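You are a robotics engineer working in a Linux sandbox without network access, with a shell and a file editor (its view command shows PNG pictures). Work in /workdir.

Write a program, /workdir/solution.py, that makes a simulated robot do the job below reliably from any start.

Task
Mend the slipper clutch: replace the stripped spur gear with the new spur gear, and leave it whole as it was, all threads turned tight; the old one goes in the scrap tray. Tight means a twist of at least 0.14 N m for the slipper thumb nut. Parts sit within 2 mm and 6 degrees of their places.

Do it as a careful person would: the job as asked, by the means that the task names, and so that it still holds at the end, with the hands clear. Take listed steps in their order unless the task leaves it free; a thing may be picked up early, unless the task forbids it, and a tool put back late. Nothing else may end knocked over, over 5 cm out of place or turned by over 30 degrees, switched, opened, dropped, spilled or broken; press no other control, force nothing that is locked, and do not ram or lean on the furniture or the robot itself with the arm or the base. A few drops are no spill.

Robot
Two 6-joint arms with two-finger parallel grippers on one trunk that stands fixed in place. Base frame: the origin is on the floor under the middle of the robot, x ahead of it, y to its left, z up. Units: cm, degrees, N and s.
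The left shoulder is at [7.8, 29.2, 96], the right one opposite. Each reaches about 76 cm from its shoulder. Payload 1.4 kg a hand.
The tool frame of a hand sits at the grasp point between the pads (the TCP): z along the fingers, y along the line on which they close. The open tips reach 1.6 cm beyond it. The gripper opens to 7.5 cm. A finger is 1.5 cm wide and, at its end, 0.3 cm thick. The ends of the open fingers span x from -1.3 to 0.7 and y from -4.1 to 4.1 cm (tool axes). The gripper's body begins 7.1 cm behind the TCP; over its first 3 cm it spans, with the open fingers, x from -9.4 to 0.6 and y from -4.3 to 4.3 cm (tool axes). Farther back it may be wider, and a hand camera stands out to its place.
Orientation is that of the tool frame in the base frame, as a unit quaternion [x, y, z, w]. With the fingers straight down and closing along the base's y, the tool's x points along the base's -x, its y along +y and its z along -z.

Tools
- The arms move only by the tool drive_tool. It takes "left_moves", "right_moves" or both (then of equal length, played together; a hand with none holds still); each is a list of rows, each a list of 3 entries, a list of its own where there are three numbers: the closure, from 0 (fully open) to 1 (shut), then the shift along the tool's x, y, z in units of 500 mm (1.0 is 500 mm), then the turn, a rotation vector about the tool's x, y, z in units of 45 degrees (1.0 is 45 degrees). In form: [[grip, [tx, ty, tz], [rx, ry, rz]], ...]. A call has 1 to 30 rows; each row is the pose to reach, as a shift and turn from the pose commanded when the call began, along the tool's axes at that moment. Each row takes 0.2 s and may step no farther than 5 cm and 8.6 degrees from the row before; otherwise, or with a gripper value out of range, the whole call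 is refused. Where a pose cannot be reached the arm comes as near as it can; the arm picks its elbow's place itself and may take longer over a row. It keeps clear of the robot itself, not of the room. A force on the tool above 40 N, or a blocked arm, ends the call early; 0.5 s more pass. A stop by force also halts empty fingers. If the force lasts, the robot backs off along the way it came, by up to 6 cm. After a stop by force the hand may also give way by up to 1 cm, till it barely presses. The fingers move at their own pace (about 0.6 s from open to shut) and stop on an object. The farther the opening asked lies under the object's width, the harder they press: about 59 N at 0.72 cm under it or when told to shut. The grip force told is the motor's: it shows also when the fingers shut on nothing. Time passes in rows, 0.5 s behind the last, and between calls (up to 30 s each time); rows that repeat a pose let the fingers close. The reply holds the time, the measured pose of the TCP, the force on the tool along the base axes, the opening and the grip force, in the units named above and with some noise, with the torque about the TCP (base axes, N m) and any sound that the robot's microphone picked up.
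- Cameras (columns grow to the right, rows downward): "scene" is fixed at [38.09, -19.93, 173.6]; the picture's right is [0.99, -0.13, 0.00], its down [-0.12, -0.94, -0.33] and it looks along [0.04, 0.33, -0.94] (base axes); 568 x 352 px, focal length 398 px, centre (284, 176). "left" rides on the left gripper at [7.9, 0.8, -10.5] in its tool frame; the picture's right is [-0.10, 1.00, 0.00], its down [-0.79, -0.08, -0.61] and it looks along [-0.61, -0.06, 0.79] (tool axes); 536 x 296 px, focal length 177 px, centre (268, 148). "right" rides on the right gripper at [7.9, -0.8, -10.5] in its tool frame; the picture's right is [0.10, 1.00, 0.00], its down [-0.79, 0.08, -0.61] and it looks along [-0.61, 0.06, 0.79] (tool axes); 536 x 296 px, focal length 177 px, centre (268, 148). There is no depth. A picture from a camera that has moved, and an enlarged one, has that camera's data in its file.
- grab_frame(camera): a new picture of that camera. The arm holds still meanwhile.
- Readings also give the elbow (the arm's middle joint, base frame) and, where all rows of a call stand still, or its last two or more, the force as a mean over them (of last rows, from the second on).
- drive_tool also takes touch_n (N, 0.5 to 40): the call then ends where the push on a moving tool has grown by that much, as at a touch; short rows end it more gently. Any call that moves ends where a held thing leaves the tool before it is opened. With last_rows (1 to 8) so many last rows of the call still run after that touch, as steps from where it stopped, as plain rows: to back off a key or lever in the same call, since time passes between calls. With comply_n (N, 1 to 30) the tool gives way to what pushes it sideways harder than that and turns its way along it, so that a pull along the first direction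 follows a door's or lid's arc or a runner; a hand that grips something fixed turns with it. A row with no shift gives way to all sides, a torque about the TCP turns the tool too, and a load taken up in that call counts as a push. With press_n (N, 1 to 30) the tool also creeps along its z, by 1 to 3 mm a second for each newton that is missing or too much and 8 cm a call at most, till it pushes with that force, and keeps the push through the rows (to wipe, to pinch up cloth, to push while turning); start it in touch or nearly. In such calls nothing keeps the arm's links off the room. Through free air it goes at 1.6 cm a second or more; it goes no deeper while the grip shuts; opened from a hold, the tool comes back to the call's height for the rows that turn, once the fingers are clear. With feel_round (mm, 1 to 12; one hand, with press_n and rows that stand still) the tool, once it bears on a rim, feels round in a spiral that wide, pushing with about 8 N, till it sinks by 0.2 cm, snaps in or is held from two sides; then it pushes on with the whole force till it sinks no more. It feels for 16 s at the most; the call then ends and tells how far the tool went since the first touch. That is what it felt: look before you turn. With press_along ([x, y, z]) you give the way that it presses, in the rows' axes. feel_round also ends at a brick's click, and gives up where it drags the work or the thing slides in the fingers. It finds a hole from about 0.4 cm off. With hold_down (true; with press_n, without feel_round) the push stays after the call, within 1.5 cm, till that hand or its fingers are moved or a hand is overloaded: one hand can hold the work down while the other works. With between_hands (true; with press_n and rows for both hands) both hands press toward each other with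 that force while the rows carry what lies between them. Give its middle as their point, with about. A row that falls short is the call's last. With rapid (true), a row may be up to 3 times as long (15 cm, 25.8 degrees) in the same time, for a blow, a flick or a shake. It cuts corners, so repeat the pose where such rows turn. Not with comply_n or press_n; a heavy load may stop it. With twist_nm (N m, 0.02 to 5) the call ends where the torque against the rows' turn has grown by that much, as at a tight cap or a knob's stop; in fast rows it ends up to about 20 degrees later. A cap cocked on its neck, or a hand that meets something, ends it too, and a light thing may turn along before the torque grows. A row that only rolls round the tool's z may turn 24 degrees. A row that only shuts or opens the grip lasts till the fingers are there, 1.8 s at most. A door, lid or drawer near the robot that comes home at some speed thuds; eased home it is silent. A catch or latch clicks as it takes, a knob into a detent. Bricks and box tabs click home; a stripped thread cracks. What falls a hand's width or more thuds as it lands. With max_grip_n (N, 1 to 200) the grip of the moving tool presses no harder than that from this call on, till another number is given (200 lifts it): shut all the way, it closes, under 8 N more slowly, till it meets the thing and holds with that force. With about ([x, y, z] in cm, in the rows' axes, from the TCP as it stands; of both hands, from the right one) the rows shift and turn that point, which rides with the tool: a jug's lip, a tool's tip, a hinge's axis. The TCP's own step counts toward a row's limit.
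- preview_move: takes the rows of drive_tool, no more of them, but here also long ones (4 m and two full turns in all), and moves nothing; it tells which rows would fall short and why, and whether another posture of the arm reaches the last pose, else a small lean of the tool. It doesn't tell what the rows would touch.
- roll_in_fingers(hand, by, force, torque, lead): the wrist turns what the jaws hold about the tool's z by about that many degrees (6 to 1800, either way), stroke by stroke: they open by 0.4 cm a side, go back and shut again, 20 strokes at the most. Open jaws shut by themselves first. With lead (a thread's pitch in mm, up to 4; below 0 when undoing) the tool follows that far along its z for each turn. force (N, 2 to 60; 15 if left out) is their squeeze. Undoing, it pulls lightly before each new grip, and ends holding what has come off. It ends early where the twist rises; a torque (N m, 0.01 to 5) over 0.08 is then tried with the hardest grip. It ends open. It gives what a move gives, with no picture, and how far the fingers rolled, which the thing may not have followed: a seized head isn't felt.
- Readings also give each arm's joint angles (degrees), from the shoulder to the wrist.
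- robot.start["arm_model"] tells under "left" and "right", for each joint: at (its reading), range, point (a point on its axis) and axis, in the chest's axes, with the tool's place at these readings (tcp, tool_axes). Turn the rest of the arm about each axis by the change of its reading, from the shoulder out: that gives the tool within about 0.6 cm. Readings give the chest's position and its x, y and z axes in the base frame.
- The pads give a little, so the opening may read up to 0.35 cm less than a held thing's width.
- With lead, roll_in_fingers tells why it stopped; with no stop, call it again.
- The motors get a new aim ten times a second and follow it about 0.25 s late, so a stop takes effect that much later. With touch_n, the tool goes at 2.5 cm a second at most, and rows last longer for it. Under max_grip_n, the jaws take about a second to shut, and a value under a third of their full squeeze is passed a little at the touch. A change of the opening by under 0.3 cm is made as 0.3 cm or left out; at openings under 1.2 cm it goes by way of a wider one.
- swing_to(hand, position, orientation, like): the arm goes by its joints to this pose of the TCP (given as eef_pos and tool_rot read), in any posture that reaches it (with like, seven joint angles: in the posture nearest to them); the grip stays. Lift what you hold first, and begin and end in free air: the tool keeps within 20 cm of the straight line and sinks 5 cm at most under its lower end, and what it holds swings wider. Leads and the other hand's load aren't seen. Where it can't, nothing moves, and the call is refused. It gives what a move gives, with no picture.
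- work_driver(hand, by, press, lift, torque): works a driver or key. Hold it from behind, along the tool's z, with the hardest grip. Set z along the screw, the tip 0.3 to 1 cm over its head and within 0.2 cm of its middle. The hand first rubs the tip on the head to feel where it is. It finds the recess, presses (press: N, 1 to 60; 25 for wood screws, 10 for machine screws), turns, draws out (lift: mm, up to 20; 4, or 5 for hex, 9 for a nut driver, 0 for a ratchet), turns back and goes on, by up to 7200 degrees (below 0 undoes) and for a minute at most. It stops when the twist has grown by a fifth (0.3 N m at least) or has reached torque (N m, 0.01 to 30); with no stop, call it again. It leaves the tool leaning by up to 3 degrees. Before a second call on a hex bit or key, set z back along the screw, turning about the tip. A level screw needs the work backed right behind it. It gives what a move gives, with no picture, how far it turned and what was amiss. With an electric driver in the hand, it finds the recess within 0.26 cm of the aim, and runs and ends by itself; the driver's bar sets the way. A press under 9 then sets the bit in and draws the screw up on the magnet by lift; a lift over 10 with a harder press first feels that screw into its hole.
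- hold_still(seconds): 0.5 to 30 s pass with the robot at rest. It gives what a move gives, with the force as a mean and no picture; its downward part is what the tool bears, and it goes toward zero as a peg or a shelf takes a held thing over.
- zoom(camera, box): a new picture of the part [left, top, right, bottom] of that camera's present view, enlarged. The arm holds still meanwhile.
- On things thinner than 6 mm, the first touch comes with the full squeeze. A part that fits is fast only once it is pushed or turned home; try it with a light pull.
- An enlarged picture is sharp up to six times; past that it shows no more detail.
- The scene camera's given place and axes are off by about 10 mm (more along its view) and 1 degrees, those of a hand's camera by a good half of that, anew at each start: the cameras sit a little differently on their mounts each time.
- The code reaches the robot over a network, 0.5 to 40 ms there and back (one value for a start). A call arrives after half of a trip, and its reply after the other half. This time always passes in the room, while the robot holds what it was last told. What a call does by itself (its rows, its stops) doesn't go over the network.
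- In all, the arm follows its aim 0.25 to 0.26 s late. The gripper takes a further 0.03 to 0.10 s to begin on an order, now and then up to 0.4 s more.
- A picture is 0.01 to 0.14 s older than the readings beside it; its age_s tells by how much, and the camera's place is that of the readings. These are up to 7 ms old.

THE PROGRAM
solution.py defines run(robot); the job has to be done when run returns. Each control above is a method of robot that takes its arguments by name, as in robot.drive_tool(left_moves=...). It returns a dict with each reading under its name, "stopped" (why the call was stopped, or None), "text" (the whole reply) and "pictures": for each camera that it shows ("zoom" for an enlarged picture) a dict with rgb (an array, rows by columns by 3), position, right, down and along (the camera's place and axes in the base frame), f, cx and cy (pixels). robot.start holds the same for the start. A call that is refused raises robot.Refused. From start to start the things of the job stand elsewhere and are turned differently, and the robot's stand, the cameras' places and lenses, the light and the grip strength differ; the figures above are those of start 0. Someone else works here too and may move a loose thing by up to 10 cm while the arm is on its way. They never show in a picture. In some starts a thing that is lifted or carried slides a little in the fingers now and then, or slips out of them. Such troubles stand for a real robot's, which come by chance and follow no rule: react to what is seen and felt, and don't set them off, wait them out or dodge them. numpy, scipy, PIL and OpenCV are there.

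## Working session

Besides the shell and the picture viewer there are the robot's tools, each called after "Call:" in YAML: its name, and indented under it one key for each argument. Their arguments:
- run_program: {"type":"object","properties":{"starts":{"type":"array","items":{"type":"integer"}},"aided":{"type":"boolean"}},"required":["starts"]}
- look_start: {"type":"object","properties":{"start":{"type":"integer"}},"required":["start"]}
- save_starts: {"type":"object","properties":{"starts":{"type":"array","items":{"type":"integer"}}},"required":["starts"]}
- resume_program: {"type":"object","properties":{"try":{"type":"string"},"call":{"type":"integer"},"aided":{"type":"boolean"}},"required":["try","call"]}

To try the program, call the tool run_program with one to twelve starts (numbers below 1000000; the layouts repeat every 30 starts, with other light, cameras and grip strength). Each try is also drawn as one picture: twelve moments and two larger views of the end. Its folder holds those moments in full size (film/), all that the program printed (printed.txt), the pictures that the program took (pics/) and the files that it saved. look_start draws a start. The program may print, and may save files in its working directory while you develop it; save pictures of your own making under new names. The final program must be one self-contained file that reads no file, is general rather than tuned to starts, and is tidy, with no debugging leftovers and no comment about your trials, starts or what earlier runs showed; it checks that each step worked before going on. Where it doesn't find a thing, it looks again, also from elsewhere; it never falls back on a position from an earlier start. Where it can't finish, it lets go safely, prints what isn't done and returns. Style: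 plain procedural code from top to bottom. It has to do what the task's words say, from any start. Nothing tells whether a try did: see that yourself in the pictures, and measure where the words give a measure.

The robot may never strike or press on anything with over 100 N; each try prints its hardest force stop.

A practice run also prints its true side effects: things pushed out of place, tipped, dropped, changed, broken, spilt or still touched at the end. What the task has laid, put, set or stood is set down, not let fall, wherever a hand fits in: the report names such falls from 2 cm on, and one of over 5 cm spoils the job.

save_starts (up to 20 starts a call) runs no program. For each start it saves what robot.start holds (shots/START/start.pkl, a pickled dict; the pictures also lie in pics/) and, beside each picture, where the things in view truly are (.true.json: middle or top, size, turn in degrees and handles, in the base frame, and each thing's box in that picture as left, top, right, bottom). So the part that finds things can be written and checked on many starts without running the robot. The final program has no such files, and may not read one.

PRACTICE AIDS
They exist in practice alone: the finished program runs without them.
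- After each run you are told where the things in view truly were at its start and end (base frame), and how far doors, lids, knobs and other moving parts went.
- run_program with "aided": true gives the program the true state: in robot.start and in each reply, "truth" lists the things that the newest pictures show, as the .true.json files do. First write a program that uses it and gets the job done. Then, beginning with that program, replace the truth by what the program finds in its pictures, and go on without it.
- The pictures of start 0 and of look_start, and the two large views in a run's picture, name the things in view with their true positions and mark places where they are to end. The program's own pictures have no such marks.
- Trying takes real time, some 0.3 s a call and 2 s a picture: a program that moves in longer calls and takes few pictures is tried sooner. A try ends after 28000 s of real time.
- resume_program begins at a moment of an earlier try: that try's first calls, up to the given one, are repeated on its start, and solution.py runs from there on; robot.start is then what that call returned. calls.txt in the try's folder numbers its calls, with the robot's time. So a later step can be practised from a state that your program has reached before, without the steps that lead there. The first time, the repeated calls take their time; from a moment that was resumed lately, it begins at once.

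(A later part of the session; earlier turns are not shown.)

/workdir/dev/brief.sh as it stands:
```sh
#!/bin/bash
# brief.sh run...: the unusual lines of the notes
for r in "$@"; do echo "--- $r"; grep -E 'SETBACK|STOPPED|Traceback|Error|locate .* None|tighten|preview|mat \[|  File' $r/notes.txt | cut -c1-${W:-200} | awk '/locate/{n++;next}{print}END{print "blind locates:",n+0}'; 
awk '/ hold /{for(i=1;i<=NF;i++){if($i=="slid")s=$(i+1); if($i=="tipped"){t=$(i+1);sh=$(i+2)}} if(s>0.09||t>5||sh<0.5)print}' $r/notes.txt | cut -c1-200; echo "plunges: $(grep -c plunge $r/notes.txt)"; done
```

Call:
run_program:
  starts: [14,6,7,17,19,20,21,24,26,27,28,23]
  aided: true

```text
start 14: the program ran to its end; ended at 754 s after 436 calls; force stops 0; side effects: none; picture: runs/031_start14/film.png
truly, at the start (base frame, cm): new spur gear middle [37.2, -13.2, 76.9], turned 80.0 degrees; outer slipper plate middle [41.5, 2.6, 84.5], turned -45.0 degrees; slipper thumb nut middle [41.5, 2.6, 86.9], turned -45.0 degrees; stripped spur gear middle [41.5, 2.6, 83.5], turned -45.0 degrees; scrap tray top [53.5, -6.6, 77.0], turned -45.0 degrees; transmission middle [39.8, 4.3, 81.9], turned -45.0 degrees; repair board middle [40.8, 1.9, 76.2], turned -45.0 degrees; scrap tray middle [53.5, -6.6, 77.8], turned -45.0 degrees; slipper leaflet middle [62.6, 27.8, 88.3], turned -36.0 degrees
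truly, at the end (base frame, cm): new spur gear middle [41.5, 2.6, 83.5], turned 111.0 degrees; outer slipper plate middle [41.6, 2.6, 84.5], turned -47.0 degrees; slipper spring middle [41.6, 2.6, 85.7], turned -173.0 degrees; slipper thumb nut middle [41.5, 2.6, 86.9], turned -5.0 degrees; stripped spur gear middle [53.4, -6.4, 77.4], turned -71.0 degrees; scrap tray top [53.5, -6.6, 77.0], turned -45.0 degrees; transmission middle [39.8, 4.3, 81.9], turned -45.0 degrees; slipper leaflet middle [62.6, 27.8, 88.3], turned -36.0 degrees; repair board middle [40.8, 1.9, 76.2], turned -45.0 degrees
Setback: the spring is not where it was
The nut holds against a twist of 0.26 N m.

start 6: the program ran to its end; ended at 706 s after 409 calls; force stops 0; side effects: none; picture: runs/031_start6/film.png
truly, at the start (base frame, cm): new spur gear middle [39.4, -6.9, 77.0], turned -72.0 degrees; outer slipper plate middle [45.0, 6.2, 84.5], turned -45.0 degrees; slipper thumb nut middle [45.0, 6.2, 86.9], turned -45.0 degrees; stripped spur gear middle [45.0, 6.2, 83.5], turned -45.0 degrees; scrap tray top [57.1, -3.0, 77.0], turned -45.0 degrees; transmission middle [43.3, 7.9, 81.9], turned -45.0 degrees; repair board middle [44.3, 5.4, 76.2], turned -45.0 degrees; scrap tray middle [57.1, -3.0, 77.8], turned -45.0 degrees
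truly, at the end (base frame, cm): new spur gear middle [45.1, 6.1, 83.5], turned -73.0 degrees; outer slipper plate middle [45.1, 6.1, 84.5], turned -44.0 degrees; slipper spring middle [45.1, 6.1, 85.7], turned -39.0 degrees; slipper thumb nut middle [45.1, 6.1, 86.9], turned -10.0 degrees; stripped spur gear middle [57.6, -3.3, 77.4], turned -75.0 degrees; scrap tray top [57.1, -3.1, 77.0], turned -45.0 degrees; transmission middle [43.4, 7.9, 81.9], turned -45.0 degrees; repair board middle [44.4, 5.4, 76.2], turned -45.0 degrees; slipper leaflet middle [71.1, 22.4, 88.3], turned -50.0 degrees
The nut holds against a twist of 0.27 N m.

start 7: the program ran to its end; ended at 732 s after 408 calls; force stops 0; side effects: none; picture: runs/031_start7/film.png
truly, at the start (base frame, cm): inner slipper plate middle [52.1, 20.3, 82.7], turned -45.0 degrees; new spur gear middle [41.9, 14.2, 77.0], turned 113.0 degrees; outer slipper plate middle [52.1, 20.3, 84.5], turned -45.0 degrees; slipper thumb nut middle [52.1, 20.3, 86.9], turned -45.0 degrees; stripped spur gear middle [52.1, 20.3, 83.5], turned -45.0 degrees; scrap tray top [64.1, 11.1, 77.0], turned -45.0 degrees; transmission middle [50.4, 22.0, 81.9], turned -45.0 degrees; repair board middle [51.4, 19.6, 76.2], turned -45.0 degrees
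truly, at the end (base frame, cm): inner slipper plate middle [52.1, 20.3, 82.7], turned -48.0 degrees; new spur gear middle [52.1, 20.3, 83.5], turned 117.0 degrees; outer slipper plate middle [52.1, 20.3, 84.5], turned -49.0 degrees; slipper spring middle [52.1, 20.3, 85.7], turned -31.0 degrees; slipper thumb nut middle [52.1, 20.3, 86.9], turned -25.0 degrees; stripped spur gear middle [63.6, 11.2, 77.4], turned -41.0 degrees; scrap tray top [64.1, 11.1, 77.0], turned -45.0 degrees; transmission middle [50.4, 22.0, 81.9], turned -45.0 degrees; repair board middle [51.4, 19.6, 76.2], turned -45.0 degrees
The nut holds against a twist of 0.33 N m.

start 17: the program ran to its end; ended at 762 s after 433 calls; force stops 0; side effects: none; picture: runs/031_start17/film.png
truly, at the start (base frame, cm): new spur gear middle [47.0, -9.3, 76.7], turned 45.0 degrees; outer slipper plate middle [48.6, 9.7, 84.5], turned -45.0 degrees; slipper thumb nut middle [48.6, 9.7, 86.9], turned -45.0 degrees; stripped spur gear middle [48.6, 9.7, 83.5], turned -45.0 degrees; scrap tray top [60.6, 0.5, 77.0], turned -45.0 degrees; transmission middle [46.9, 11.4, 81.9], turned -45.0 degrees; repair board middle [47.9, 9.0, 76.2], turned -45.0 degrees; scrap tray middle [60.6, 0.5, 77.8], turned -45.0 degrees
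truly, at the end (base frame, cm): new spur gear middle [48.6, 9.7, 83.5], turned 72.0 degrees; outer slipper plate middle [48.6, 9.7, 84.5], turned -46.0 degrees; slipper spring middle [48.6, 9.7, 85.7], turned -29.0 degrees; slipper thumb nut middle [48.6, 9.7, 86.9], turned -7.0 degrees; stripped spur gear middle [60.3, 0.7, 77.4], turned -65.0 degrees; scrap tray top [60.6, 0.5, 77.0], turned -45.0 degrees; transmission middle [46.9, 11.4, 81.9], turned -45.0 degrees; repair board middle [47.9, 9.0, 76.2], turned -45.0 degrees
Setback: the left arm cannot reach where it has to go
The nut holds against a twist of 0.27 N m.

start 19: the program ran to its end; ended at 705 s after 398 calls; force stops 0; side effects: none; picture: runs/031_start19/film.png
truly, at the start (base frame, cm): new spur gear middle [33.0, 0.2, 77.0], turned 55.0 degrees; outer slipper plate middle [38.0, 13.2, 84.5], turned -45.0 degrees; slipper thumb nut middle [38.0, 13.2, 86.9], turned -45.0 degrees; stripped spur gear middle [38.0, 13.2, 83.5], turned -45.0 degrees; scrap tray top [50.0, 4.0, 77.0], turned -45.0 degrees; transmission middle [36.3, 14.9, 81.9], turned -45.0 degrees; repair board middle [37.3, 12.5, 76.2], turned -45.0 degrees; slipper leaflet middle [58.9, 36.9, 88.3], turned -58.0 degrees; scrap tray middle [50.0, 4.0, 77.8], turned -45.0 degrees
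truly, at the end (base frame, cm): new spur gear middle [38.0, 13.2, 83.5], turned 53.0 degrees; outer slipper plate middle [38.0, 13.2, 84.5], turned -47.0 degrees; slipper spring middle [38.0, 13.1, 85.7], turned -41.0 degrees; slipper thumb nut middle [38.0, 13.2, 86.9], turned -30.0 degrees; stripped spur gear middle [49.8, 4.1, 77.4], turned -25.0 degrees; scrap tray top [50.0, 4.0, 77.0], turned -45.0 degrees; transmission middle [36.3, 14.9, 81.9], turned -45.0 degrees; repair board middle [37.3, 12.5, 76.2], turned -45.0 degrees; slipper leaflet middle [58.9, 36.9, 88.3], turned -58.0 degrees; scrap tray middle [50.0, 4.0, 77.8], turned -45.0 degrees
The nut holds against a twist of 0.28 N m.

start 20: the program ran to its end; ended at 772 s after 471 calls; force stops 0; side effects: none; picture: runs/031_start20/film.png
truly, at the start (base frame, cm): inner slipper plate middle [48.6, 16.8, 82.7], turned -45.0 degrees; new spur gear middle [51.2, 1.1, 77.0], turned 149.0 degrees; outer slipper plate middle [48.6, 16.8, 84.5], turned -45.0 degrees; slipper thumb nut middle [48.6, 16.8, 86.9], turned -45.0 degrees; stripped spur gear middle [48.6, 16.8, 83.5], turned -45.0 degrees; scrap tray top [60.6, 7.6, 77.0], turned -45.0 degrees; transmission middle [46.9, 18.5, 81.9], turned -45.0 degrees; repair board middle [47.9, 16.1, 76.2], turned -45.0 degrees; slipper leaflet middle [65.4, 40.3, 88.3], turned -30.0 degrees; scrap tray middle [60.6, 7.6, 77.8], turned -45.0 degrees
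truly, at the end (base frame, cm): inner slipper plate middle [48.6, 16.8, 82.7], turned -47.0 degrees; new spur gear middle [48.5, 16.8, 83.5], turned 155.0 degrees; outer slipper plate middle [48.6, 16.8, 84.5], turned -48.0 degrees; slipper spring middle [48.6, 16.9, 85.8], turned -49.0 degrees; slipper thumb nut middle [48.5, 16.8, 87.0], turned -29.0 degrees; stripped spur gear middle [60.2, 7.5, 77.4], turned -25.0 degrees; scrap tray top [60.6, 7.5, 77.0], turned -45.0 degrees; transmission middle [46.8, 18.5, 82.0], turned -46.0 degrees; repair board middle [47.9, 16.0, 76.2], turned -45.0 degrees; slipper leaflet middle [65.4, 40.3, 88.3], turned -30.0 degrees
The nut holds against a twist of 0.28 N m.

start 21: the program ran to its end; ended at 686 s after 480 calls; force stops 0; side effects: none; picture: runs/031_start21/film.png
truly, at the start (base frame, cm): inner slipper plate middle [52.1, 20.3, 82.7], turned -45.0 degrees; new spur gear middle [53.5, 4.2, 77.0], turned 149.0 degrees; outer slipper plate middle [52.1, 20.3, 84.5], turned -45.0 degrees; slipper thumb nut middle [52.1, 20.3, 86.9], turned -45.0 degrees; stripped spur gear middle [52.1, 20.3, 83.5], turned -45.0 degrees; scrap tray top [64.1, 11.1, 77.0], turned -45.0 degrees; transmission middle [50.4, 22.0, 81.9], turned -45.0 degrees; repair board middle [51.4, 19.6, 76.2], turned -45.0 degrees; scrap tray middle [64.1, 11.1, 77.8], turned -45.0 degrees
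truly, at the end (base frame, cm): inner slipper plate middle [52.1, 20.2, 82.7], turned -43.0 degrees; new spur gear middle [52.1, 20.3, 83.5], turned 158.0 degrees; outer slipper plate middle [52.2, 20.3, 84.5], turned -51.0 degrees; slipper spring middle [52.1, 20.3, 85.7], turned -29.0 degrees; slipper thumb nut middle [58.1, 20.3, 77.1], turned -138.0 degrees; stripped spur gear middle [62.5, 11.5, 77.4], turned 8.0 degrees; scrap tray top [64.1, 11.2, 77.0], turned -45.0 degrees; transmission middle [50.4, 22.0, 81.9], turned -45.0 degrees; repair board middle [51.4, 19.6, 76.2], turned -45.0 degrees
Setback: the nut has not come up to the shaft's end
Setback: the old gear is not in the tray
Setback: no hand can get at the nut
Setback: no hand can get at the nut
Setback: no hand can get at the nut
Setback: no hand can get at the nut
Setback: no hand can get at the nut
Setback: no hand can get at the nut
Setback: no hand can get at the nut
Not done: screw the thumb nut tight

start 24: the program ran to its end; ended at 737 s after 422 calls; force stops 0; side effects: none; picture: runs/031_start24/film.png
truly, at the start (base frame, cm): new spur gear middle [49.4, 1.0, 77.0], turned 22.0 degrees; outer slipper plate middle [48.6, 16.8, 84.5], turned -45.0 degrees; slipper thumb nut middle [48.6, 16.8, 86.9], turned -45.0 degrees; stripped spur gear middle [48.6, 16.8, 83.5], turned -45.0 degrees; scrap tray top [60.6, 7.6, 77.0], turned -45.0 degrees; transmission middle [46.9, 18.5, 81.9], turned -45.0 degrees; repair board middle [47.9, 16.1, 76.2], turned -45.0 degrees; scrap tray middle [60.6, 7.6, 77.8], turned -45.0 degrees
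truly, at the end (base frame, cm): new spur gear middle [48.6, 16.7, 83.5], turned 38.0 degrees; outer slipper plate middle [48.6, 16.7, 84.5], turned -50.0 degrees; slipper spring middle [48.6, 16.7, 85.7], turned -39.0 degrees; slipper thumb nut middle [48.6, 16.7, 86.9], turned -105.0 degrees; stripped spur gear middle [60.6, 7.5, 77.4], turned -36.0 degrees; scrap tray top [60.6, 7.6, 77.0], turned -45.0 degrees; transmission middle [46.9, 18.5, 81.9], turned -45.0 degrees; repair board middle [47.9, 16.0, 76.2], turned -45.0 degrees
Setback: the nut is not where it was
The nut holds against a twist of 0.30 N m.

start 26: the program ran to its end; ended at 734 s after 403 calls; force stops 0; side effects: none; picture: runs/031_start26/film.png
truly, at the start (base frame, cm): new spur gear middle [48.7, -12.7, 77.0], turned 121.0 degrees; outer slipper plate middle [45.0, 6.2, 84.5], turned -45.0 degrees; slipper thumb nut middle [45.0, 6.2, 86.9], turned -45.0 degrees; stripped spur gear middle [45.0, 6.2, 83.5], turned -45.0 degrees; scrap tray top [57.1, -3.0, 77.0], turned -45.0 degrees; transmission middle [43.3, 7.9, 81.9], turned -45.0 degrees; repair board middle [44.3, 5.4, 76.2], turned -45.0 degrees; scrap tray middle [57.1, -3.0, 77.8], turned -45.0 degrees
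truly, at the end (base frame, cm): new spur gear middle [45.1, 6.1, 83.5], turned 129.0 degrees; outer slipper plate middle [45.1, 6.1, 84.5], turned -48.0 degrees; slipper spring middle [45.0, 6.2, 85.7], turned -49.0 degrees; slipper thumb nut middle [45.1, 6.1, 86.9], turned -34.0 degrees; stripped spur gear middle [57.5, -3.4, 77.4], turned -18.0 degrees; scrap tray top [57.1, -3.0, 77.0], turned -45.0 degrees; transmission middle [43.4, 7.9, 81.9], turned -45.0 degrees; repair board middle [44.3, 5.4, 76.2], turned -45.0 degrees
The nut holds against a twist of 0.29 N m.

start 27: the program ran to its end; ended at 766 s after 443 calls; force stops 0; side effects: none; picture: runs/031_start27/film.png
truly, at the start (base frame, cm): new spur gear middle [42.6, 0.1, 77.0], turned 13.0 degrees; outer slipper plate middle [48.6, 9.7, 84.5], turned -45.0 degrees; slipper thumb nut middle [48.6, 9.7, 86.9], turned -45.0 degrees; stripped spur gear middle [48.6, 9.7, 83.5], turned -45.0 degrees; scrap tray top [52.5, -8.8, 77.0], turned -150.0 degrees; transmission middle [46.9, 11.4, 81.9], turned -45.0 degrees; repair board middle [47.9, 9.0, 76.2], turned -45.0 degrees; scrap tray middle [52.5, -8.8, 77.8], turned -150.0 degrees
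truly, at the end (base frame, cm): new spur gear middle [48.6, 9.7, 83.5], turned 26.0 degrees; outer slipper plate middle [48.6, 9.7, 84.5], turned -47.0 degrees; slipper spring middle [48.6, 9.7, 85.7], turned -50.0 degrees; slipper thumb nut middle [48.6, 9.7, 86.9], turned -34.0 degrees; stripped spur gear middle [52.7, -9.1, 77.4], turned -55.0 degrees; scrap tray top [52.5, -8.8, 77.0], turned -150.0 degrees; transmission middle [46.9, 11.4, 81.9], turned -45.0 degrees; repair board middle [47.9, 9.0, 76.2], turned -45.0 degrees
The nut holds against a twist of 0.26 N m.

start 28: the program ran to its end; ended at 734 s after 413 calls; force stops 0; side effects: none; picture: runs/031_start28/film.png
truly, at the start (base frame, cm): new spur gear middle [43.1, 3.9, 77.0], turned -17.0 degrees; outer slipper plate middle [52.1, 13.2, 84.5], turned -45.0 degrees; slipper thumb nut middle [52.1, 13.2, 86.9], turned -45.0 degrees; stripped spur gear middle [52.1, 13.2, 83.5], turned -45.0 degrees; scrap tray top [64.1, 4.0, 77.0], turned -45.0 degrees; transmission middle [50.4, 14.9, 81.9], turned -45.0 degrees; repair board middle [51.4, 12.5, 76.2], turned -45.0 degrees; slipper leaflet middle [69.4, 37.4, 88.3], turned -42.0 degrees
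truly, at the end (base frame, cm): inner slipper plate middle [52.2, 13.2, 82.7], turned -46.0 degrees; new spur gear middle [52.1, 13.2, 83.5], turned -40.0 degrees; outer slipper plate middle [52.1, 13.2, 84.5], turned -48.0 degrees; slipper spring middle [52.1, 13.2, 85.7], turned -67.0 degrees; slipper thumb nut middle [52.2, 13.2, 86.9], turned -23.0 degrees; stripped spur gear middle [64.1, 4.1, 77.4], turned -35.0 degrees; scrap tray top [64.1, 4.0, 77.0], turned -45.0 degrees; transmission middle [50.5, 14.9, 81.9], turned -45.0 degrees; repair board middle [51.4, 12.5, 76.2], turned -45.0 degrees
The nut holds against a twist of 0.31 N m.

start 23: the program ran to its end; ended at 741 s after 430 calls; force stops 0; side effects: none; picture: runs/031_start23/film.png
truly, at the start (base frame, cm): new spur gear middle [37.4, -6.7, 76.7], turned 164.0 degrees; outer slipper plate middle [45.0, 6.2, 84.5], turned -45.0 degrees; slipper thumb nut middle [45.0, 6.2, 86.9], turned -45.0 degrees; stripped spur gear middle [45.0, 6.2, 83.5], turned -45.0 degrees; scrap tray top [52.9, -5.0, 77.0], turned -42.0 degrees; transmission middle [43.3, 7.9, 81.9], turned -45.0 degrees; repair board middle [44.3, 5.4, 76.2], turned -45.0 degrees; scrap tray middle [52.9, -5.0, 77.8], turned -42.0 degrees; slipper leaflet middle [64.0, 32.5, 88.3], turned -32.0 degrees
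truly, at the end (base frame, cm): inner slipper plate middle [45.1, 6.2, 82.7], turned -47.0 degrees; new spur gear middle [45.1, 6.2, 83.5], turned -155.0 degrees; outer slipper plate middle [45.1, 6.2, 84.5], turned -49.0 degrees; slipper spring middle [45.0, 6.2, 85.7], turned -55.0 degrees; slipper thumb nut middle [45.0, 6.2, 86.9], turned -25.0 degrees; stripped spur gear middle [52.8, -4.9, 77.4], turned -45.0 degrees; scrap tray top [52.9, -5.0, 77.0], turned -42.0 degrees; transmission middle [43.3, 7.9, 81.9], turned -45.0 degrees; repair board middle [44.3, 5.4, 76.2], turned -45.0 degrees; slipper leaflet middle [64.0, 32.5, 88.3], turned -32.0 degrees
The nut holds against a twist of 0.27 N m.
```

```bash
cd /workdir; W=170 dev/brief.sh runs/031_start{21,17,20} | cut -c1-170 | uniq -f2 | head -40; echo; grep -h ' height ' runs/031*/notes.txt | cut -d' ' -f4- | sed 's/ gear/gear/' | awk '{a[$1]=a[$1]" "$2"/"$3}END{for(k in a)print k,a[k]}'; grep -h unjam runs/031*/notes.txt; grep -B8 -A8 'has not come up' runs/031_start21/notes.txt | cut -c1-150
```

```text
--- runs/031_start21
[8] t=10.3 mat [53.256 20.618 76.6  ] -45.283723479485474 0.39800347222222227
[99] t=257.4 SETBACK the nut has not come up to the shaft's end <nut [3.04, 1.34, 7.9] y75 t176>
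[238] t=401.6 SETBACK the old gear is not in the tray <old gear [-11.6, -6.08, 0.4] y-12 t0>
[479] t=651.9 SETBACK no hand can get at the nut <nut [4.24, 5.23, 0.5] y-138 t0>
blind locates: 0
[406] t=569.8 hold plate [0.257 0.    2.08 ] slid 0.197 tipped 0.4 0.78 [-0.127  1.07  13.492] <plate [-0.14, 0.99, 13.8] y-51 t1>
plunges: 6
[8] t=9.2 mat [48.116  7.441 76.6  ] -41.23501698058753 0.5481770833333334
[190] t=343.6 SETBACK the left arm cannot reach where it has to go <old gear [14.42, 2.83, 4.7] y-15 t0>
[428] t=755.2 tighten 0.07 [0.   0.21 0.13 0.12 0.15 0.15 0.07 0.21 0.18 0.23 0.24 0.29] <nut [0.0, 0.99, 10.3] y-7 t0> <trans [-2.4, 0.99, 5.3] y-45 t0>
blind locates: 0
[221] t=380.7 hold new gear [ 0.236 -0.     2.194] slid 0.108 tipped 0.1 0.9 [ 12.141 -13.077   2.345] <new gear [12.3, -13.58, 2.6] y41 t32>
plunges: 5
[8] t=9.3 mat [46.701 15.192 76.6  ] -39.541217286722684 0.4778645833333334
[466] t=766.1 tighten 0.07 [0.   0.11 0.09 0.14 0.27 0.19 0.19 0.36] <nut [-0.14, 0.99, 10.4] y-29 t0> <trans [-2.55, 0.99, 5.4] y-46 t0>
blind locates: 0
plunges: 6

nut  -0.07/0.01 -0.0/0.03 -0.0/0.03 -0.07/0.0 -0.06/0.01 -0.06/0.01 -0.05/0.0 -0.05/0.03 -0.05/0.0 0.02/0.01 0.01/0.01 -0.05/0.03 -0.06/0.01 -0.09/0.02 -0.09/0.03 -0.06/0.0 0.04/0.0 -0.33/0.77 -0.18/0.94 -1.61/0.48 -0.05/0.01 -0.06/0.05 -0.07/0.05 -0.07/0.0 -0.05/0.01 -0.06/0.01 -0.06/0.01 -0.06/0.0 0.02/0.02 -0.01/0.01 -0.05/0.02 -0.04/0.01 0.02/0.02 -0.04/0.03 -0.05/0.01 -0.02/0.03 0.02/0.02 -0.04/0.0 -0.05/0.01 -0.01/0.01 0.03/0.02 -0.05/0.01 -0.05/0.0 -0.06/0.02 -0.05/0.01 -0.04/0.04 -0.04/0.04 -0.04/0.03
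plate  0.04/0.0 0.09/0.01 0.05/0.01 0.02/0.01 0.04/0.01 0.01/0.02 0.09/0.02 0.08/0.01 0.09/0.0 0.08/0.01 0.04/0.01 0.05/0.01 0.08/0.0 0.05/0.02 0.07/0.01 0.02/0.03 0.08/0.01 0.03/0.03 0.09/0.0 0.01/0.0 0.09/0.04 0.03/0.02 0.08/0.0 0.08/0.01
oldgear  -0.0/0.01 0.03/0.03 0.01/0.01 0.03/0.02 -0.03/0.02 0.02/0.01 0.03/0.01 0.02/0.01 0.02/0.0 0.0/0.01 0.03/0.03 0.0/0.01
spring  0.02/0.0 0.05/0.02 0.02/0.04 -0.02/0.02 0.03/0.03 0.08/0.02 0.01/0.02 -0.03/0.04 -0.05/0.01 -0.11/0.06 0.02/0.01 -0.01/0.02 0.01/0.01 0.01/0.09 0.04/0.04 -0.03/0.01 -0.07/0.0 0.04/0.09 -0.04/0.0 0.12/0.02 -0.04/0.04 0.07/0.08 -0.06/0.01 -0.03/0.05
newgear  -0.02/0.01 -0.01/0.0 0.04/0.0 -0.0/0.02 -0.03/0.02 -0.02/0.03 -0.03/0.01 0.0/0.01 -0.01/0.01 0.07/0.02 0.04/0.01 -0.02/0.01
[331] t=487.9 unjam [0.038 1.055 8.439] <spring [0.0, 0.99, 9.1] y-48 t0>
[96] t=255.8 back [0.07  0.077 0.267] <nut [3.04, 1.34, 7.9] y75 t176> <trans [-2.4, 0.99, 5.3] y-45 t0>
[98] t=257.4 locate left [ 0.396 -0.292 -0.145 -0.388  0.671 -0.148]
[99] t=257.4 on shaft plate [0.038 1.048 7.3  ] 0.8 <plate [-0.0, 0.99, 7.9] y-44 t0>
[99] t=257.4 on shaft nut [ 0.149  0.233 10.37 ] 0.34 <nut [3.04, 1.34, 7.9] y75 t176>
[99] t=257.4 height nut -0.33 0.77
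[99] t=257.4 on shaft nut [0.771 0.479 9.75 ] 0.28 <nut [3.04, 1.34, 7.9] y75 t176>
[99] t=257.4 on shaft nut [1.276 0.631 9.17 ] 0.37 <nut [3.04, 1.34, 7.9] y75 t176>
[99] t=257.4 height nut -0.18 0.94
[99] t=257.4 SETBACK the nut has not come up to the shaft's end <nut [3.04, 1.34, 7.9] y75 t176>
[102] t=258.7 locate left [ 0.089 -0.066  0.015 -0.052  0.01  -0.219]
[103] t=258.7 on shaft plate [0.069 0.992 7.3  ] 0.79 <plate [-0.0, 0.99, 7.9] y-44 t0>
[103] t=258.7 on shaft nut [ 0.238  0.113 10.37 ] 0.29 <nut [3.04, 1.34, 7.9] y75 t176>
[103] t=258.7 on shaft nut [-0.36  0.1   9.75] 0.29 <nut [3.04, 1.34, 7.9] y75 t176>
[103] t=258.7 on shaft nut [0.037 0.412 9.17 ] 0.34 <nut [3.04, 1.34, 7.9] y75 t176>
[103] t=258.7 height nut -1.61 0.48
[107] t=262.8 locate left [-0.184  0.435  0.033  0.131 -0.136  0.583]
[108] t=262.8 tray [14.778  2.748 -0.508] 0.88 0.95 0.81 <tray [14.99, 2.97, 1.2] y-45 t0>
```

```bash
cd /workdir && grep -A26 'put the stripped' runs/031_start21/notes.txt | tail -16 | cut -c1-150;  grep -B3 -A22 'not in the tray' runs/031_start21/notes.txt | cut -c1-150; grep -A12 'screw the thumb' runs/031_start21/notes.txt | cut -c1-150; grep -B6 -A5 SETBACK runs/031_start17/notes.txt | cut -c1-150
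```

```text
[185] t=353.0 hold old gear [0.217 0.    2.093] slid 0.02 tipped 1.0 0.69 [-11.722  -5.865   2.215] <old gear [-11.67, -5.87, 2.6] y-6 t1>
[186] t=355.4 down old gear [-11.808  -6.275   0.071] [-11.5  -6.    0. ] <old gear [-11.81, -6.15, 0.4] y-6 t0>
[190] t=358.7 locate left [ 0.072 -0.069 -0.111  0.075  0.053 -0.236]
[191] t=358.7 loose old gear [-11.83   -6.184   0.001] 0.0 0.73 <old gear [-11.81, -6.15, 0.4] y-6 t0>
[195] t=362.7 locate left [-0.195 -0.202  0.101  0.313 -0.075  0.081]
[196] t=362.7 loose old gear [-11.827  -6.162   0.   ] 0.0 0.71 <old gear [-11.81, -6.15, 0.4] y-6 t0>
[198] t=366.4 approach 0 [0.103 0.2   0.116]
[201] t=370.5 approach 1 [0.113 0.045 0.087]
[202] t=371.7 closed old gear 5.21 <old gear [-11.88, -6.08, 0.4] y-6 t0>
[203] t=371.7 locate left [-0.055  0.008 -0.053 -0.107  0.04   0.064]
[204] t=371.7 grip fit [0.022 0.024 0.   ] 0.8073394495412844
[206] t=373.7 hold old gear [-0.162  0.     1.78 ] slid 0.006 tipped 0.6 0.78 [-11.894  -5.932   3.036] <old gear [-11.88, -6.08, 3.5] y-6 t0>
[209] t=377.3 locate left [-0.091  0.132  0.044  0.119  0.037  0.349]
[210] t=377.3 hold old gear [-0.162  0.     1.78 ] slid 0.008 tipped 0.6 0.77 [-11.398  -5.899   2.278] <old gear [-11.38, -5.87, 2.7] y-11 t0>
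[211] t=379.7 down old gear [-11.586  -5.979  -0.042] [-11.5  -6.    0. ] <old gear [-11.46, -6.08, 0.4] y-12 t0>
[215] t=383.0 locate left [ 0.112 -0.184 -0.056 -0.001 -0.09  -0.376]
[233] t=398.4 down old gear [-11.656  -6.091   0.018] [-11.5  -6.    0. ] <old gear [-11.6, -6.08, 0.4] y-12 t0>
[237] t=401.6 locate left [ 0.057 -0.187 -0.088  0.019  0.032 -0.196]
[238] t=401.6 loose old gear [-11.641  -6.125   0.   ] 0.0 0.69 <old gear [-11.6, -6.08, 0.4] y-12 t0>
[238] t=401.6 SETBACK the old gear is not in the tray <old gear [-11.6, -6.08, 0.4] y-12 t0>
[243] t=405.0 locate left [-0.065  0.176  0.073  0.108 -0.013  0.358]
[244] t=405.0 loose old gear [-11.625  -6.117   0.   ] 0.0 0.72 <old gear [-11.6, -6.08, 0.4] y-12 t0>
[246] t=408.7 approach 0 [0.16  0.243 0.108]
[249] t=413.0 approach 1 [-0.039 -0.017 -0.071]
[250] t=414.2 closed old gear 5.21 <old gear [-11.53, -6.15, 0.4] y-12 t0>
[251] t=414.2 locate left [ 0.039 -0.069 -0.053  0.034  0.146 -0.209]
[252] t=414.2 grip fit [-0.027 -0.008  0.   ] 0.7706422018348624
[254] t=416.2 hold old gear [0.115 0.    1.856] slid 0.01 tipped 0.1 0.79 [-11.545  -6.025   3.104] <old gear [-11.46, -6.08, 3.5] y-12 t0>
[257] t=419.3 locate left [ 0.065 -0.085  0.026 -0.02   0.002 -0.178]
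[258] t=419.3 hold old gear [0.115 0.    1.856] slid 0.009 tipped 0.1 0.75 [-11.388  -6.12    2.232] <old gear [-11.38, -6.15, 2.6] y-12 t0>
[259] t=421.8 down old gear [-11.734  -6.108  -0.016] [-11.5  -6.    0. ] <old gear [-11.67, -6.15, 0.4] y-12 t0>
[263] t=425.0 locate left [-0.023 -0.01  -0.063 -0.067  0.035  0.086]
[264] t=425.0 loose old gear [-11.694  -6.127   0.   ] 0.0 0.73 <old gear [-11.67, -6.15, 0.4] y-12 t0>
[268] t=427.4 locate left [-0.057  0.135  0.076  0.028 -0.233  0.178]
[269] t=427.4 loose old gear [-11.696  -6.13    0.   ] 0.0 0.71 <old gear [-11.67, -6.15, 0.4] y-12 t0>
[271] t=431.3 approach 0 [ 0.088 -0.045 -0.08 ]
[272] t=432.9 closed old gear 5.18 <old gear [-11.67, -6.15, 0.4] y-12 t0>
[273] t=432.9 locate left [ 0.054 -0.103 -0.039 -0.084  0.129 -0.135]
[274] t=432.9 grip fit [-0.007  0.008  0.   ] 0.7289719626168224
[276] t=434.9 hold old gear [0.006 0.    1.924] slid 0.01 tipped 0.4 0.76 [-11.674  -6.05    3.096] <old gear [-11.6, -6.08, 3.5] y-12 t0>
[279] t=438.0 locate left [-0.005  0.035  0.078  0.005 -0.117 -0.055]
[280] t=438.0 hold old gear [0.006 0.    1.924] slid 0.01 tipped 0.4 0.75 [-11.468  -5.928   2.493] <old gear [-11.53, -6.01, 2.7] y-12 t0>
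[479] t=651.9 ===== screw the thumb nut tight
[479] t=651.9 SETBACK no hand can get at the nut <nut [4.24, 5.23, 0.5] y-138 t0>
[479] t=651.9 SETBACK no hand can get at the nut <nut [4.24, 5.23, 0.5] y-138 t0>
[479] t=651.9 SETBACK no hand can get at the nut <nut [4.24, 5.23, 0.5] y-138 t0>
[479] t=651.9 SETBACK no hand can get at the nut <nut [4.24, 5.23, 0.5] y-138 t0>
[479] t=651.9 SETBACK no hand can get at the nut <nut [4.24, 5.23, 0.5] y-138 t0>
[479] t=651.9 SETBACK no hand can get at the nut <nut [4.24, 5.23, 0.5] y-138 t0>
[479] t=651.9 SETBACK no hand can get at the nut <nut [4.24, 5.23, 0.5] y-138 t0>
[183] t=334.0 locate left [ 0.044 -0.06   0.073 -0.121  0.01  -0.09 ]
[184] t=334.0 grip fit [0.036 0.043 0.   ] 0.612565445026178
[186] t=337.2 hold old gear [0.298 0.    2.171] slid 0.035 tipped 0.1 0.65 [-0.123  1.08  11.674] <old gear [-0.07, 0.92, 12.0] y-44 t0>
[189] t=343.6 locate left [-0.377 -0.013 -0.009  0.018  0.028 -0.112]
[190] t=343.6 tray [15.322  3.066 -0.32 ] 0.54 1.0 0.87 <tray [14.99, 2.97, 1.2] y-45 t0>
[190] t=343.6 tray [14.802  2.896  0.038] 0.51 0.87 0.78 <tray [14.99, 2.97, 1.2] y-45 t0>
[190] t=343.6 SETBACK the left arm cannot reach where it has to go <old gear [14.42, 2.83, 4.7] y-15 t0>
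[193] t=349.5 locate left [-0.439 -0.357 -0.29  -0.078  0.247 -0.102]
[194] t=349.5 tray [15.291  3.071 -0.15 ] 0.59 1.0 0.89 <tray [14.99, 2.97, 1.2] y-45 t0>
[194] t=349.5 tray [15.292  3.073 -0.147] 0.57 1.0 0.89 <tray [14.99, 2.97, 1.2] y-45 t0>
[196] t=351.1 locate left [-0.112 -0.202  0.086  0.103 -0.19  -0.065]
[197] t=351.1 hold old gear [0.298 0.    2.171] slid 0.032 tipped 0.4 0.69 [14.394  2.702  2.935] <old gear [14.42, 2.69, 3.4] y-65 t1>
```

```bash
cd /workdir && grep -n ' back ' runs/031_start21/notes.txt | cut -c1-150; sed -n '/\[108\]/,/take off the spring/p' runs/031_start21/notes.txt | cut -c1-140
```

```text
14:[28] t=38.2 back [-0.012 -0.148 -0.217] <nut [-0.0, 0.99, 10.4] y98 t0> <trans [-2.4, 0.99, 5.3] y-45 t0>
15:[32] t=51.4 back [0.101 0.029 0.022] <nut [-0.0, 0.99, 10.4] y-119 t0> <trans [-2.4, 0.99, 5.3] y-45 t0>
16:[36] t=64.2 back [-0.104  0.139 -0.058] <nut [-0.0, 0.99, 10.5] y25 t0> <trans [-2.4, 0.99, 5.3] y-45 t0>
17:[40] t=76.3 back [-0.033 -0.121  0.049] <nut [-0.0, 0.99, 10.5] y166 t0> <trans [-2.4, 0.99, 5.3] y-45 t0>
18:[44] t=89.4 back [ 0.138 -0.012 -0.098] <nut [-0.0, 0.99, 10.5] y-48 t0> <trans [-2.4, 0.99, 5.3] y-45 t0>
19:[48] t=102.5 back [-0.064 -0.091  0.   ] <nut [-0.0, 0.99, 10.6] y97 t0> <trans [-2.4, 0.99, 5.3] y-45 t0>
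20:[52] t=115.6 back [-0.077 -0.063 -0.016] <nut [-0.0, 0.99, 10.6] y-119 t0> <trans [-2.4, 0.99, 5.3] y-45 t0>
21:[56] t=127.9 back [-0.039  0.002 -0.037] <nut [-0.0, 0.99, 10.7] y26 t0> <trans [-2.4, 0.99, 5.3] y-45 t0>
22:[60] t=141.2 back [-0.088  0.028 -0.075] <nut [-0.0, 0.99, 10.7] y170 t0> <trans [-2.4, 0.99, 5.3] y-45 t0>
23:[64] t=154.2 back [ 0.149 -0.001  0.149] <nut [-0.0, 0.99, 10.7] y-46 t0> <trans [-2.4, 0.99, 5.3] y-45 t0>
24:[68] t=167.1 back [0.025 0.051 0.073] <nut [-0.0, 0.99, 10.8] y97 t0> <trans [-2.4, 0.99, 5.3] y-45 t0>
25:[72] t=180.1 back [-0.126  0.026 -0.124] <nut [-0.0, 0.99, 10.8] y-119 t0> <trans [-2.4, 0.99, 5.3] y-45 t0>
26:[76] t=192.9 back [ 0.005 -0.111 -0.008] <nut [-0.0, 0.99, 10.9] y25 t0> <trans [-2.4, 0.99, 5.3] y-45 t0>
27:[80] t=206.3 back [-0.045  0.003 -0.074] <nut [-0.0, 0.99, 10.9] y170 t0> <trans [-2.4, 0.99, 5.3] y-45 t0>
28:[84] t=219.2 back [ 0.062 -0.035  0.031] <nut [-0.0, 0.99, 10.9] y-46 t0> <trans [-2.4, 0.99, 5.3] y-45 t0>
29:[88] t=232.5 back [0.128 0.006 0.03 ] <nut [0.14, 0.99, 10.9] y97 t0> <trans [-2.4, 0.99, 5.3] y-45 t0>
30:[92] t=244.7 back [-0.034 -0.025 -0.005] <nut [0.07, 0.92, 10.9] y-119 t0> <trans [-2.4, 0.99, 5.3] y-45 t0>
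31:[96] t=255.8 back [0.07  0.077 0.267] <nut [3.04, 1.34, 7.9] y75 t176> <trans [-2.4, 0.99, 5.3] y-45 t0>
[108] t=262.8 tray [14.778  2.748 -0.508] 0.88 0.95 0.81 <tray [14.99, 2.97, 1.2] y-45 t0>
[108] t=262.8 tray [14.757  2.724 -1.077] 0.88 0.94 0.81 <tray [14.99, 2.97, 1.2] y-45 t0>
[111] t=265.7 locate left [ 0.378 -0.029 -0.063 -0.307 -0.188 -0.499]
[112] t=265.7 tray [14.613  2.944  2.732] 0.67 0.94 0.82 <tray [14.99, 2.97, 1.2] y-45 t0>
[112] t=265.7 tray [14.617  2.592  1.325] 0.77 0.88 0.76 <tray [14.99, 2.97, 1.2] y-45 t0>
[113] t=265.7 loose nut [13.341  4.918  0.4  ] 0.0 0.41 <nut [3.04, 1.34, 7.9] y75 t176>
[113] t=265.7 ===== take off the spring
```

View /workdir/runs/031_start21/film.png

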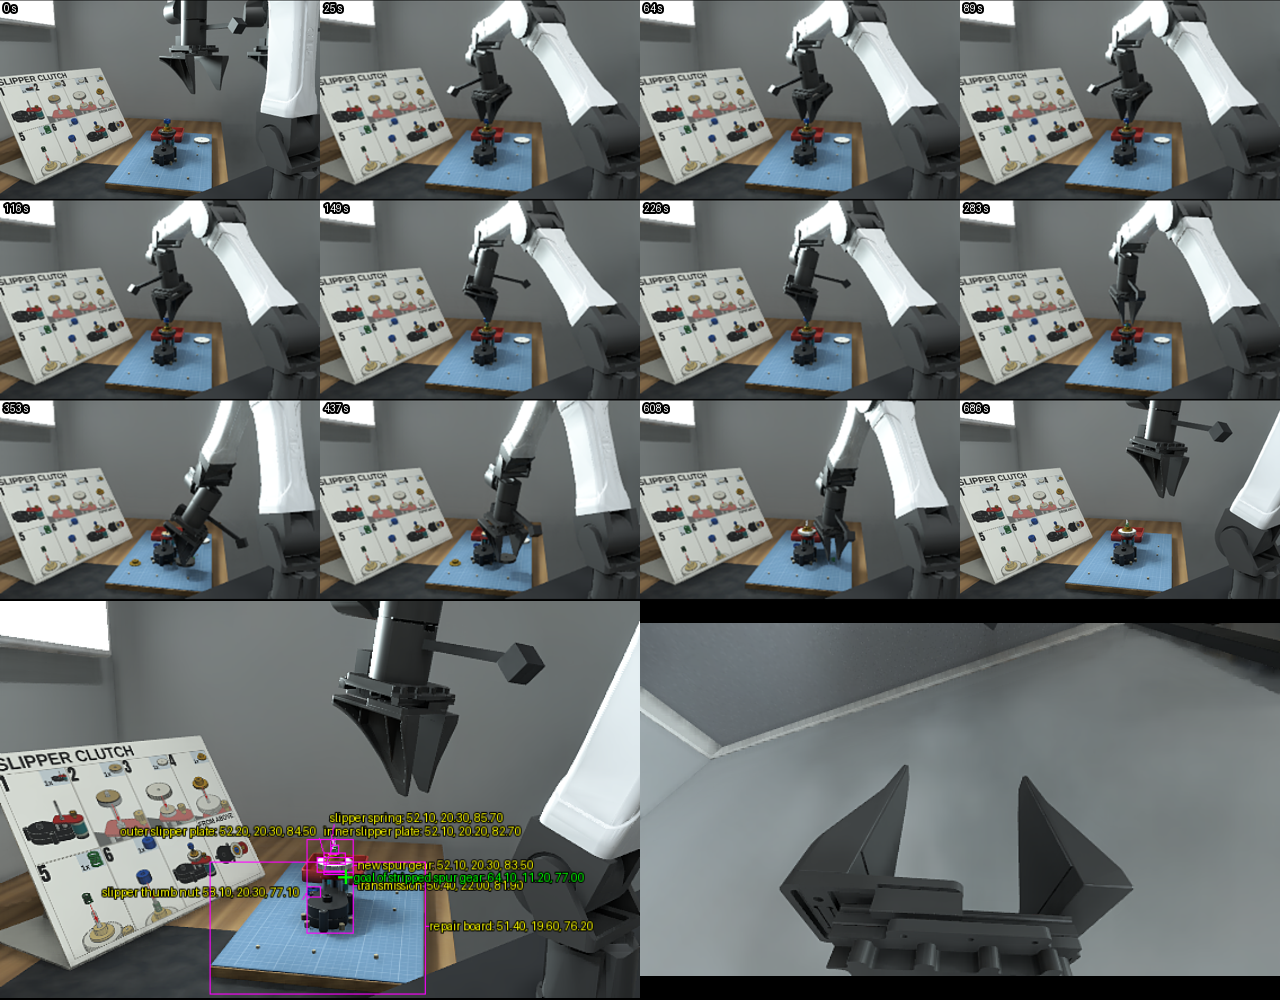

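```bash
cd /workdir && for r in runs/027* runs/031*; do echo -n "$(basename $r): "; grep ' stroke ' $r/notes.txt | awk 'NR==1{printf "first %s ",$4} NR==2{printf "second %s ",$4} $5=="True"{printf "stop %s ",$4}'; grep -h ' tighten ' $r/notes.txt | sed 's/.*tighten//; s/<trans.*//' | cut -c1-130; echo; done | grep -v '^$'; grep -h ' back ' runs/031_start{6,7,14,19}/notes.txt | awk '{print $0}' | grep -E ', 10\.9\]' | cut -c1-100 | head -40
```

```text
027_start0: first 68 second 212 stop 2184  0.06 [0.   0.13 0.2  0.18 0.28 0.29] <nut [0.07, 1.06, 10.3] y-27 t0> 
027_start1: first 71 second 215 stop 2185  0.07 [0.   0.15 0.2  0.28 0.2  0.22 0.26 0.3 ] <nut [-0.07, 0.92, 10.3] y-33 t0> 
027_start11: first 69 second 213 stop 2184  0.07 [0.   0.18 0.21 0.16 0.25 0.21 0.22 0.41] <nut [0.07, 1.06, 10.3] y-31 t0> 
027_start12: first 68 second 212 stop 2190  0.07 [0.   0.13 0.17 0.18 0.27 0.27] <nut [0.07, 1.06, 10.3] y-30 t0> 
027_start14: 
027_start15: first 72 second 215 stop 2189  0.08 [0.    0.305 0.165 0.185 0.215 0.295 0.275] <nut [0.07, 1.06, 10.3] y-8 t0> 
027_start16: first 76 second 219 stop 2191  0.08 [0.    0.235 0.275 0.215 0.265 0.265] <nut [0.0, 0.99, 10.3] y-35 t0> 
027_start2: first 69 second 213 stop 2184  0.07 [0.   0.14 0.19 0.35] <nut [-0.0, 0.99, 10.3] y-15 t0> 
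027_start5: first 67 second 211 stop 2181  0.07 [0.   0.08 0.11 0.24 0.21 0.2  0.18 0.26 0.23 0.28 0.32] <nut [-0.07, 1.06, 10.3] y-31 t0> 
027_start6: 
027_start7: first 68 second 211 stop 2184  0.08 [0.   0.11 0.14 0.2  0.32] <nut [-0.0, 0.99, 10.3] y-17 t0> 
027_start9: first 76 second 219 stop 2199  0.06 [0.   0.1  0.11 0.16 0.21 0.18 0.22 0.21 0.23 0.27 0.24 0.31] <nut [0.0, 0.99, 10.3] y-40 t0> 
031_start14: first 73 second 217 stop 2187  0.07 [0.   0.12 0.19 0.23 0.22 0.3 ] <nut [0.0, 0.99, 10.3] y-5 t0> 
031_start17: first 67 second 211 stop 2176  0.07 [0.   0.21 0.13 0.12 0.15 0.15 0.07 0.21 0.18 0.23 0.24 0.29] <nut [0.0, 0.99, 10.3] y-7 t0> 
031_start19: first 73 second 217 stop 2186  0.06 [0.    0.195 0.205 0.235 0.325] <nut [-0.0, 0.99, 10.3] y-30 t0> 
031_start20: first 71 second 214 stop 2179  0.07 [0.   0.11 0.09 0.14 0.27 0.19 0.19 0.36] <nut [-0.14, 0.99, 10.4] y-29 t0> 
031_start21: 
031_start23: first 75 second 219 stop 2174  0.06 [0.    0.205 0.065 0.145 0.045 0.055 0.145 0.175 0.225 0.205 0.175 0.205 0.245 0.215 0.285 0.245] <nut [-0.07, 1.06, 10.3] y
031_start24: first 71 second 215 stop 2195  0.06 [0.   0.08 0.07 0.24 0.23 0.23 0.15 0.27 0.22 0.29 0.32] <nut [0.0, 0.99, 10.3] y-105 t0> 
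031_start26: first 75 second 218 stop 2193  0.06 [0.    0.215 0.205 0.245 0.335] <nut [0.07, 1.06, 10.3] y-34 t0> 
031_start27: first 70 second 213 stop 2185  0.07 [0.   0.14 0.22 0.27 0.23 0.26 0.22 0.3 ] <nut [0.0, 0.99, 10.3] y-34 t0> 
031_start28: first 75 second 219 stop 2184  0.08 [0.    0.135 0.155 0.195 0.195 0.235 0.265 0.355] <nut [0.07, 1.06, 10.3] y-23 t0> 
031_start6: first 73 second 216 stop 2185  0.06 [0.    0.135 0.145 0.235 0.195 0.195 0.235 0.225 0.305] <nut [0.0, 0.99, 10.3] y-9 t0> 
031_start7: first 68 second 212 stop 2184  0.06 [0.    0.115 0.185 0.205 0.215 0.255 0.255 0.165 0.235 0.245 0.415] <nut [-0.0, 0.99, 10.3] y-25 t0> 
[76] t=180.0 back [-0.007 -0.1   -0.001] <nut [0.07, 1.06, 10.9] y35 t0> <trans [-2.4, 0.99, 5.3] y-
[80] t=191.9 back [0.042 0.079 0.161] <nut [0.07, 1.06, 10.9] y179 t0> <trans [-2.4, 0.99, 5.3] y-45
[84] t=203.9 back [-0.003 -0.092 -0.051] <nut [0.07, 1.06, 10.9] y-37 t0> <trans [-2.4, 0.99, 5.3] y
[88] t=215.8 back [-0.014  0.038 -0.072] <nut [0.07, 1.06, 10.9] y108 t0> <trans [-2.4, 0.99, 5.3] y
[92] t=227.9 back [-0.053  0.092  0.012] <nut [0.07, 1.06, 10.9] y-108 t0> <trans [-2.4, 0.99, 5.3] 
[96] t=238.1 back [ 0.112 -0.01   0.231] <nut [0.07, 1.06, 10.9] y36 t0> <trans [-2.4, 0.99, 5.3] y-
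[335] t=476.6 back [-0.038  0.119 -0.017] <nut [-0.0, 0.99, 10.9] y-36 t0> <trans [-2.47, 1.06, 5.3]
[339] t=490.9 back [ 0.068 -0.039  0.041] <nut [-0.0, 1.13, 10.9] y-180 t0> <trans [-2.47, 1.06, 5.3
[73] t=179.8 back [0.014 0.008 0.006] <nut [-0.0, 0.99, 10.9] y23 t0> <trans [-2.4, 0.99, 5.3] y-45 
[77] t=192.0 back [0.057 0.004 0.05 ] <nut [-0.0, 0.99, 10.9] y167 t0> <trans [-2.4, 0.99, 5.3] y-45
[81] t=204.2 back [ 0.009  0.012 -0.024] <nut [-0.0, 0.99, 10.9] y-49 t0> <trans [-2.4, 0.99, 5.3] y
[85] t=216.4 back [ 0.04   0.015 -0.067] <nut [0.07, 0.92, 10.9] y96 t0> <trans [-2.4, 0.99, 5.3] y-
[89] t=228.4 back [-0.008 -0.047  0.035] <nut [0.14, 0.99, 10.9] y-123 t0> <trans [-2.4, 0.99, 5.3] 
[93] t=238.5 back [0.05  0.071 0.205] <nut [0.14, 0.99, 10.9] y22 t0> <trans [-2.4, 0.99, 5.3] y-45 
[332] t=496.4 back [ 0.001  0.047 -0.041] <nut [-0.0, 0.99, 10.9] y-48 t0> <trans [-2.4, 0.99, 5.3] 
[336] t=511.4 back [-0.041  0.02  -0.022] <nut [-0.0, 0.99, 10.9] y169 t0> <trans [-2.4, 0.99, 5.3] 
[73] t=179.6 back [-0.023 -0.046  0.015] <nut [0.0, 0.99, 10.9] y35 t0> <trans [-2.4, 0.99, 5.3] y-4
[77] t=191.6 back [ 0.111 -0.008 -0.016] <nut [0.0, 0.99, 10.9] y179 t0> <trans [-2.4, 0.99, 5.3] y-
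[81] t=203.8 back [-0.066 -0.012 -0.008] <nut [0.0, 0.99, 10.9] y-37 t0> <trans [-2.4, 0.99, 5.3] y-
[85] t=216.1 back [-0.003 -0.005 -0.064] <nut [0.0, 0.99, 10.9] y107 t0> <trans [-2.4, 0.99, 5.3] y-
[89] t=228.3 back [-0.004  0.034  0.087] <nut [0.0, 0.99, 10.9] y-110 t0> <trans [-2.4, 0.99, 5.3] y
[93] t=238.6 back [-0.009  0.012  0.069] <nut [0.0, 0.99, 10.9] y34 t0> <trans [-2.4, 0.99, 5.3] y-4
[365] t=522.2 back [-0.01   0.15   0.027] <nut [0.0, 0.99, 10.9] y-37 t0> <trans [-2.4, 0.99, 5.3] y
[369] t=536.0 back [-0.109 -0.018 -0.078] <nut [0.0, 0.99, 10.9] y180 t0> <trans [-2.4, 0.99, 5.3] y
[77] t=193.3 back [ 0.015 -0.05  -0.072] <nut [-0.0, 0.99, 10.9] y153 t0> <trans [-2.4, 0.99, 5.3] y
[81] t=205.3 back [0.029 0.006 0.058] <nut [-0.0, 0.99, 10.9] y-63 t0> <trans [-2.4, 0.99, 5.3] y-45
[85] t=217.5 back [-0.016 -0.054 -0.06 ] <nut [-0.0, 0.99, 10.9] y81 t0> <trans [-2.4, 0.99, 5.3] y-
[89] t=229.4 back [0.05  0.054 0.02 ] <nut [-0.0, 0.99, 10.9] y-135 t0> <trans [-2.4, 0.99, 5.3] y-4
[93] t=240.2 back [-0.205 -0.023 -0.233] <nut [-0.0, 0.99, 10.9] y10 t0> <trans [-2.4, 0.99, 5.3] y-
[328] t=469.9 back [-0.035 -0.005  0.055] <nut [-0.0, 0.99, 10.9] y-62 t0> <trans [-2.4, 0.99, 5.3] 
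[332] t=484.6 back [-0.004 -0.004 -0.013] <nut [-0.0, 0.99, 10.9] y154 t0> <trans [-2.4, 0.99, 5.3] 
```

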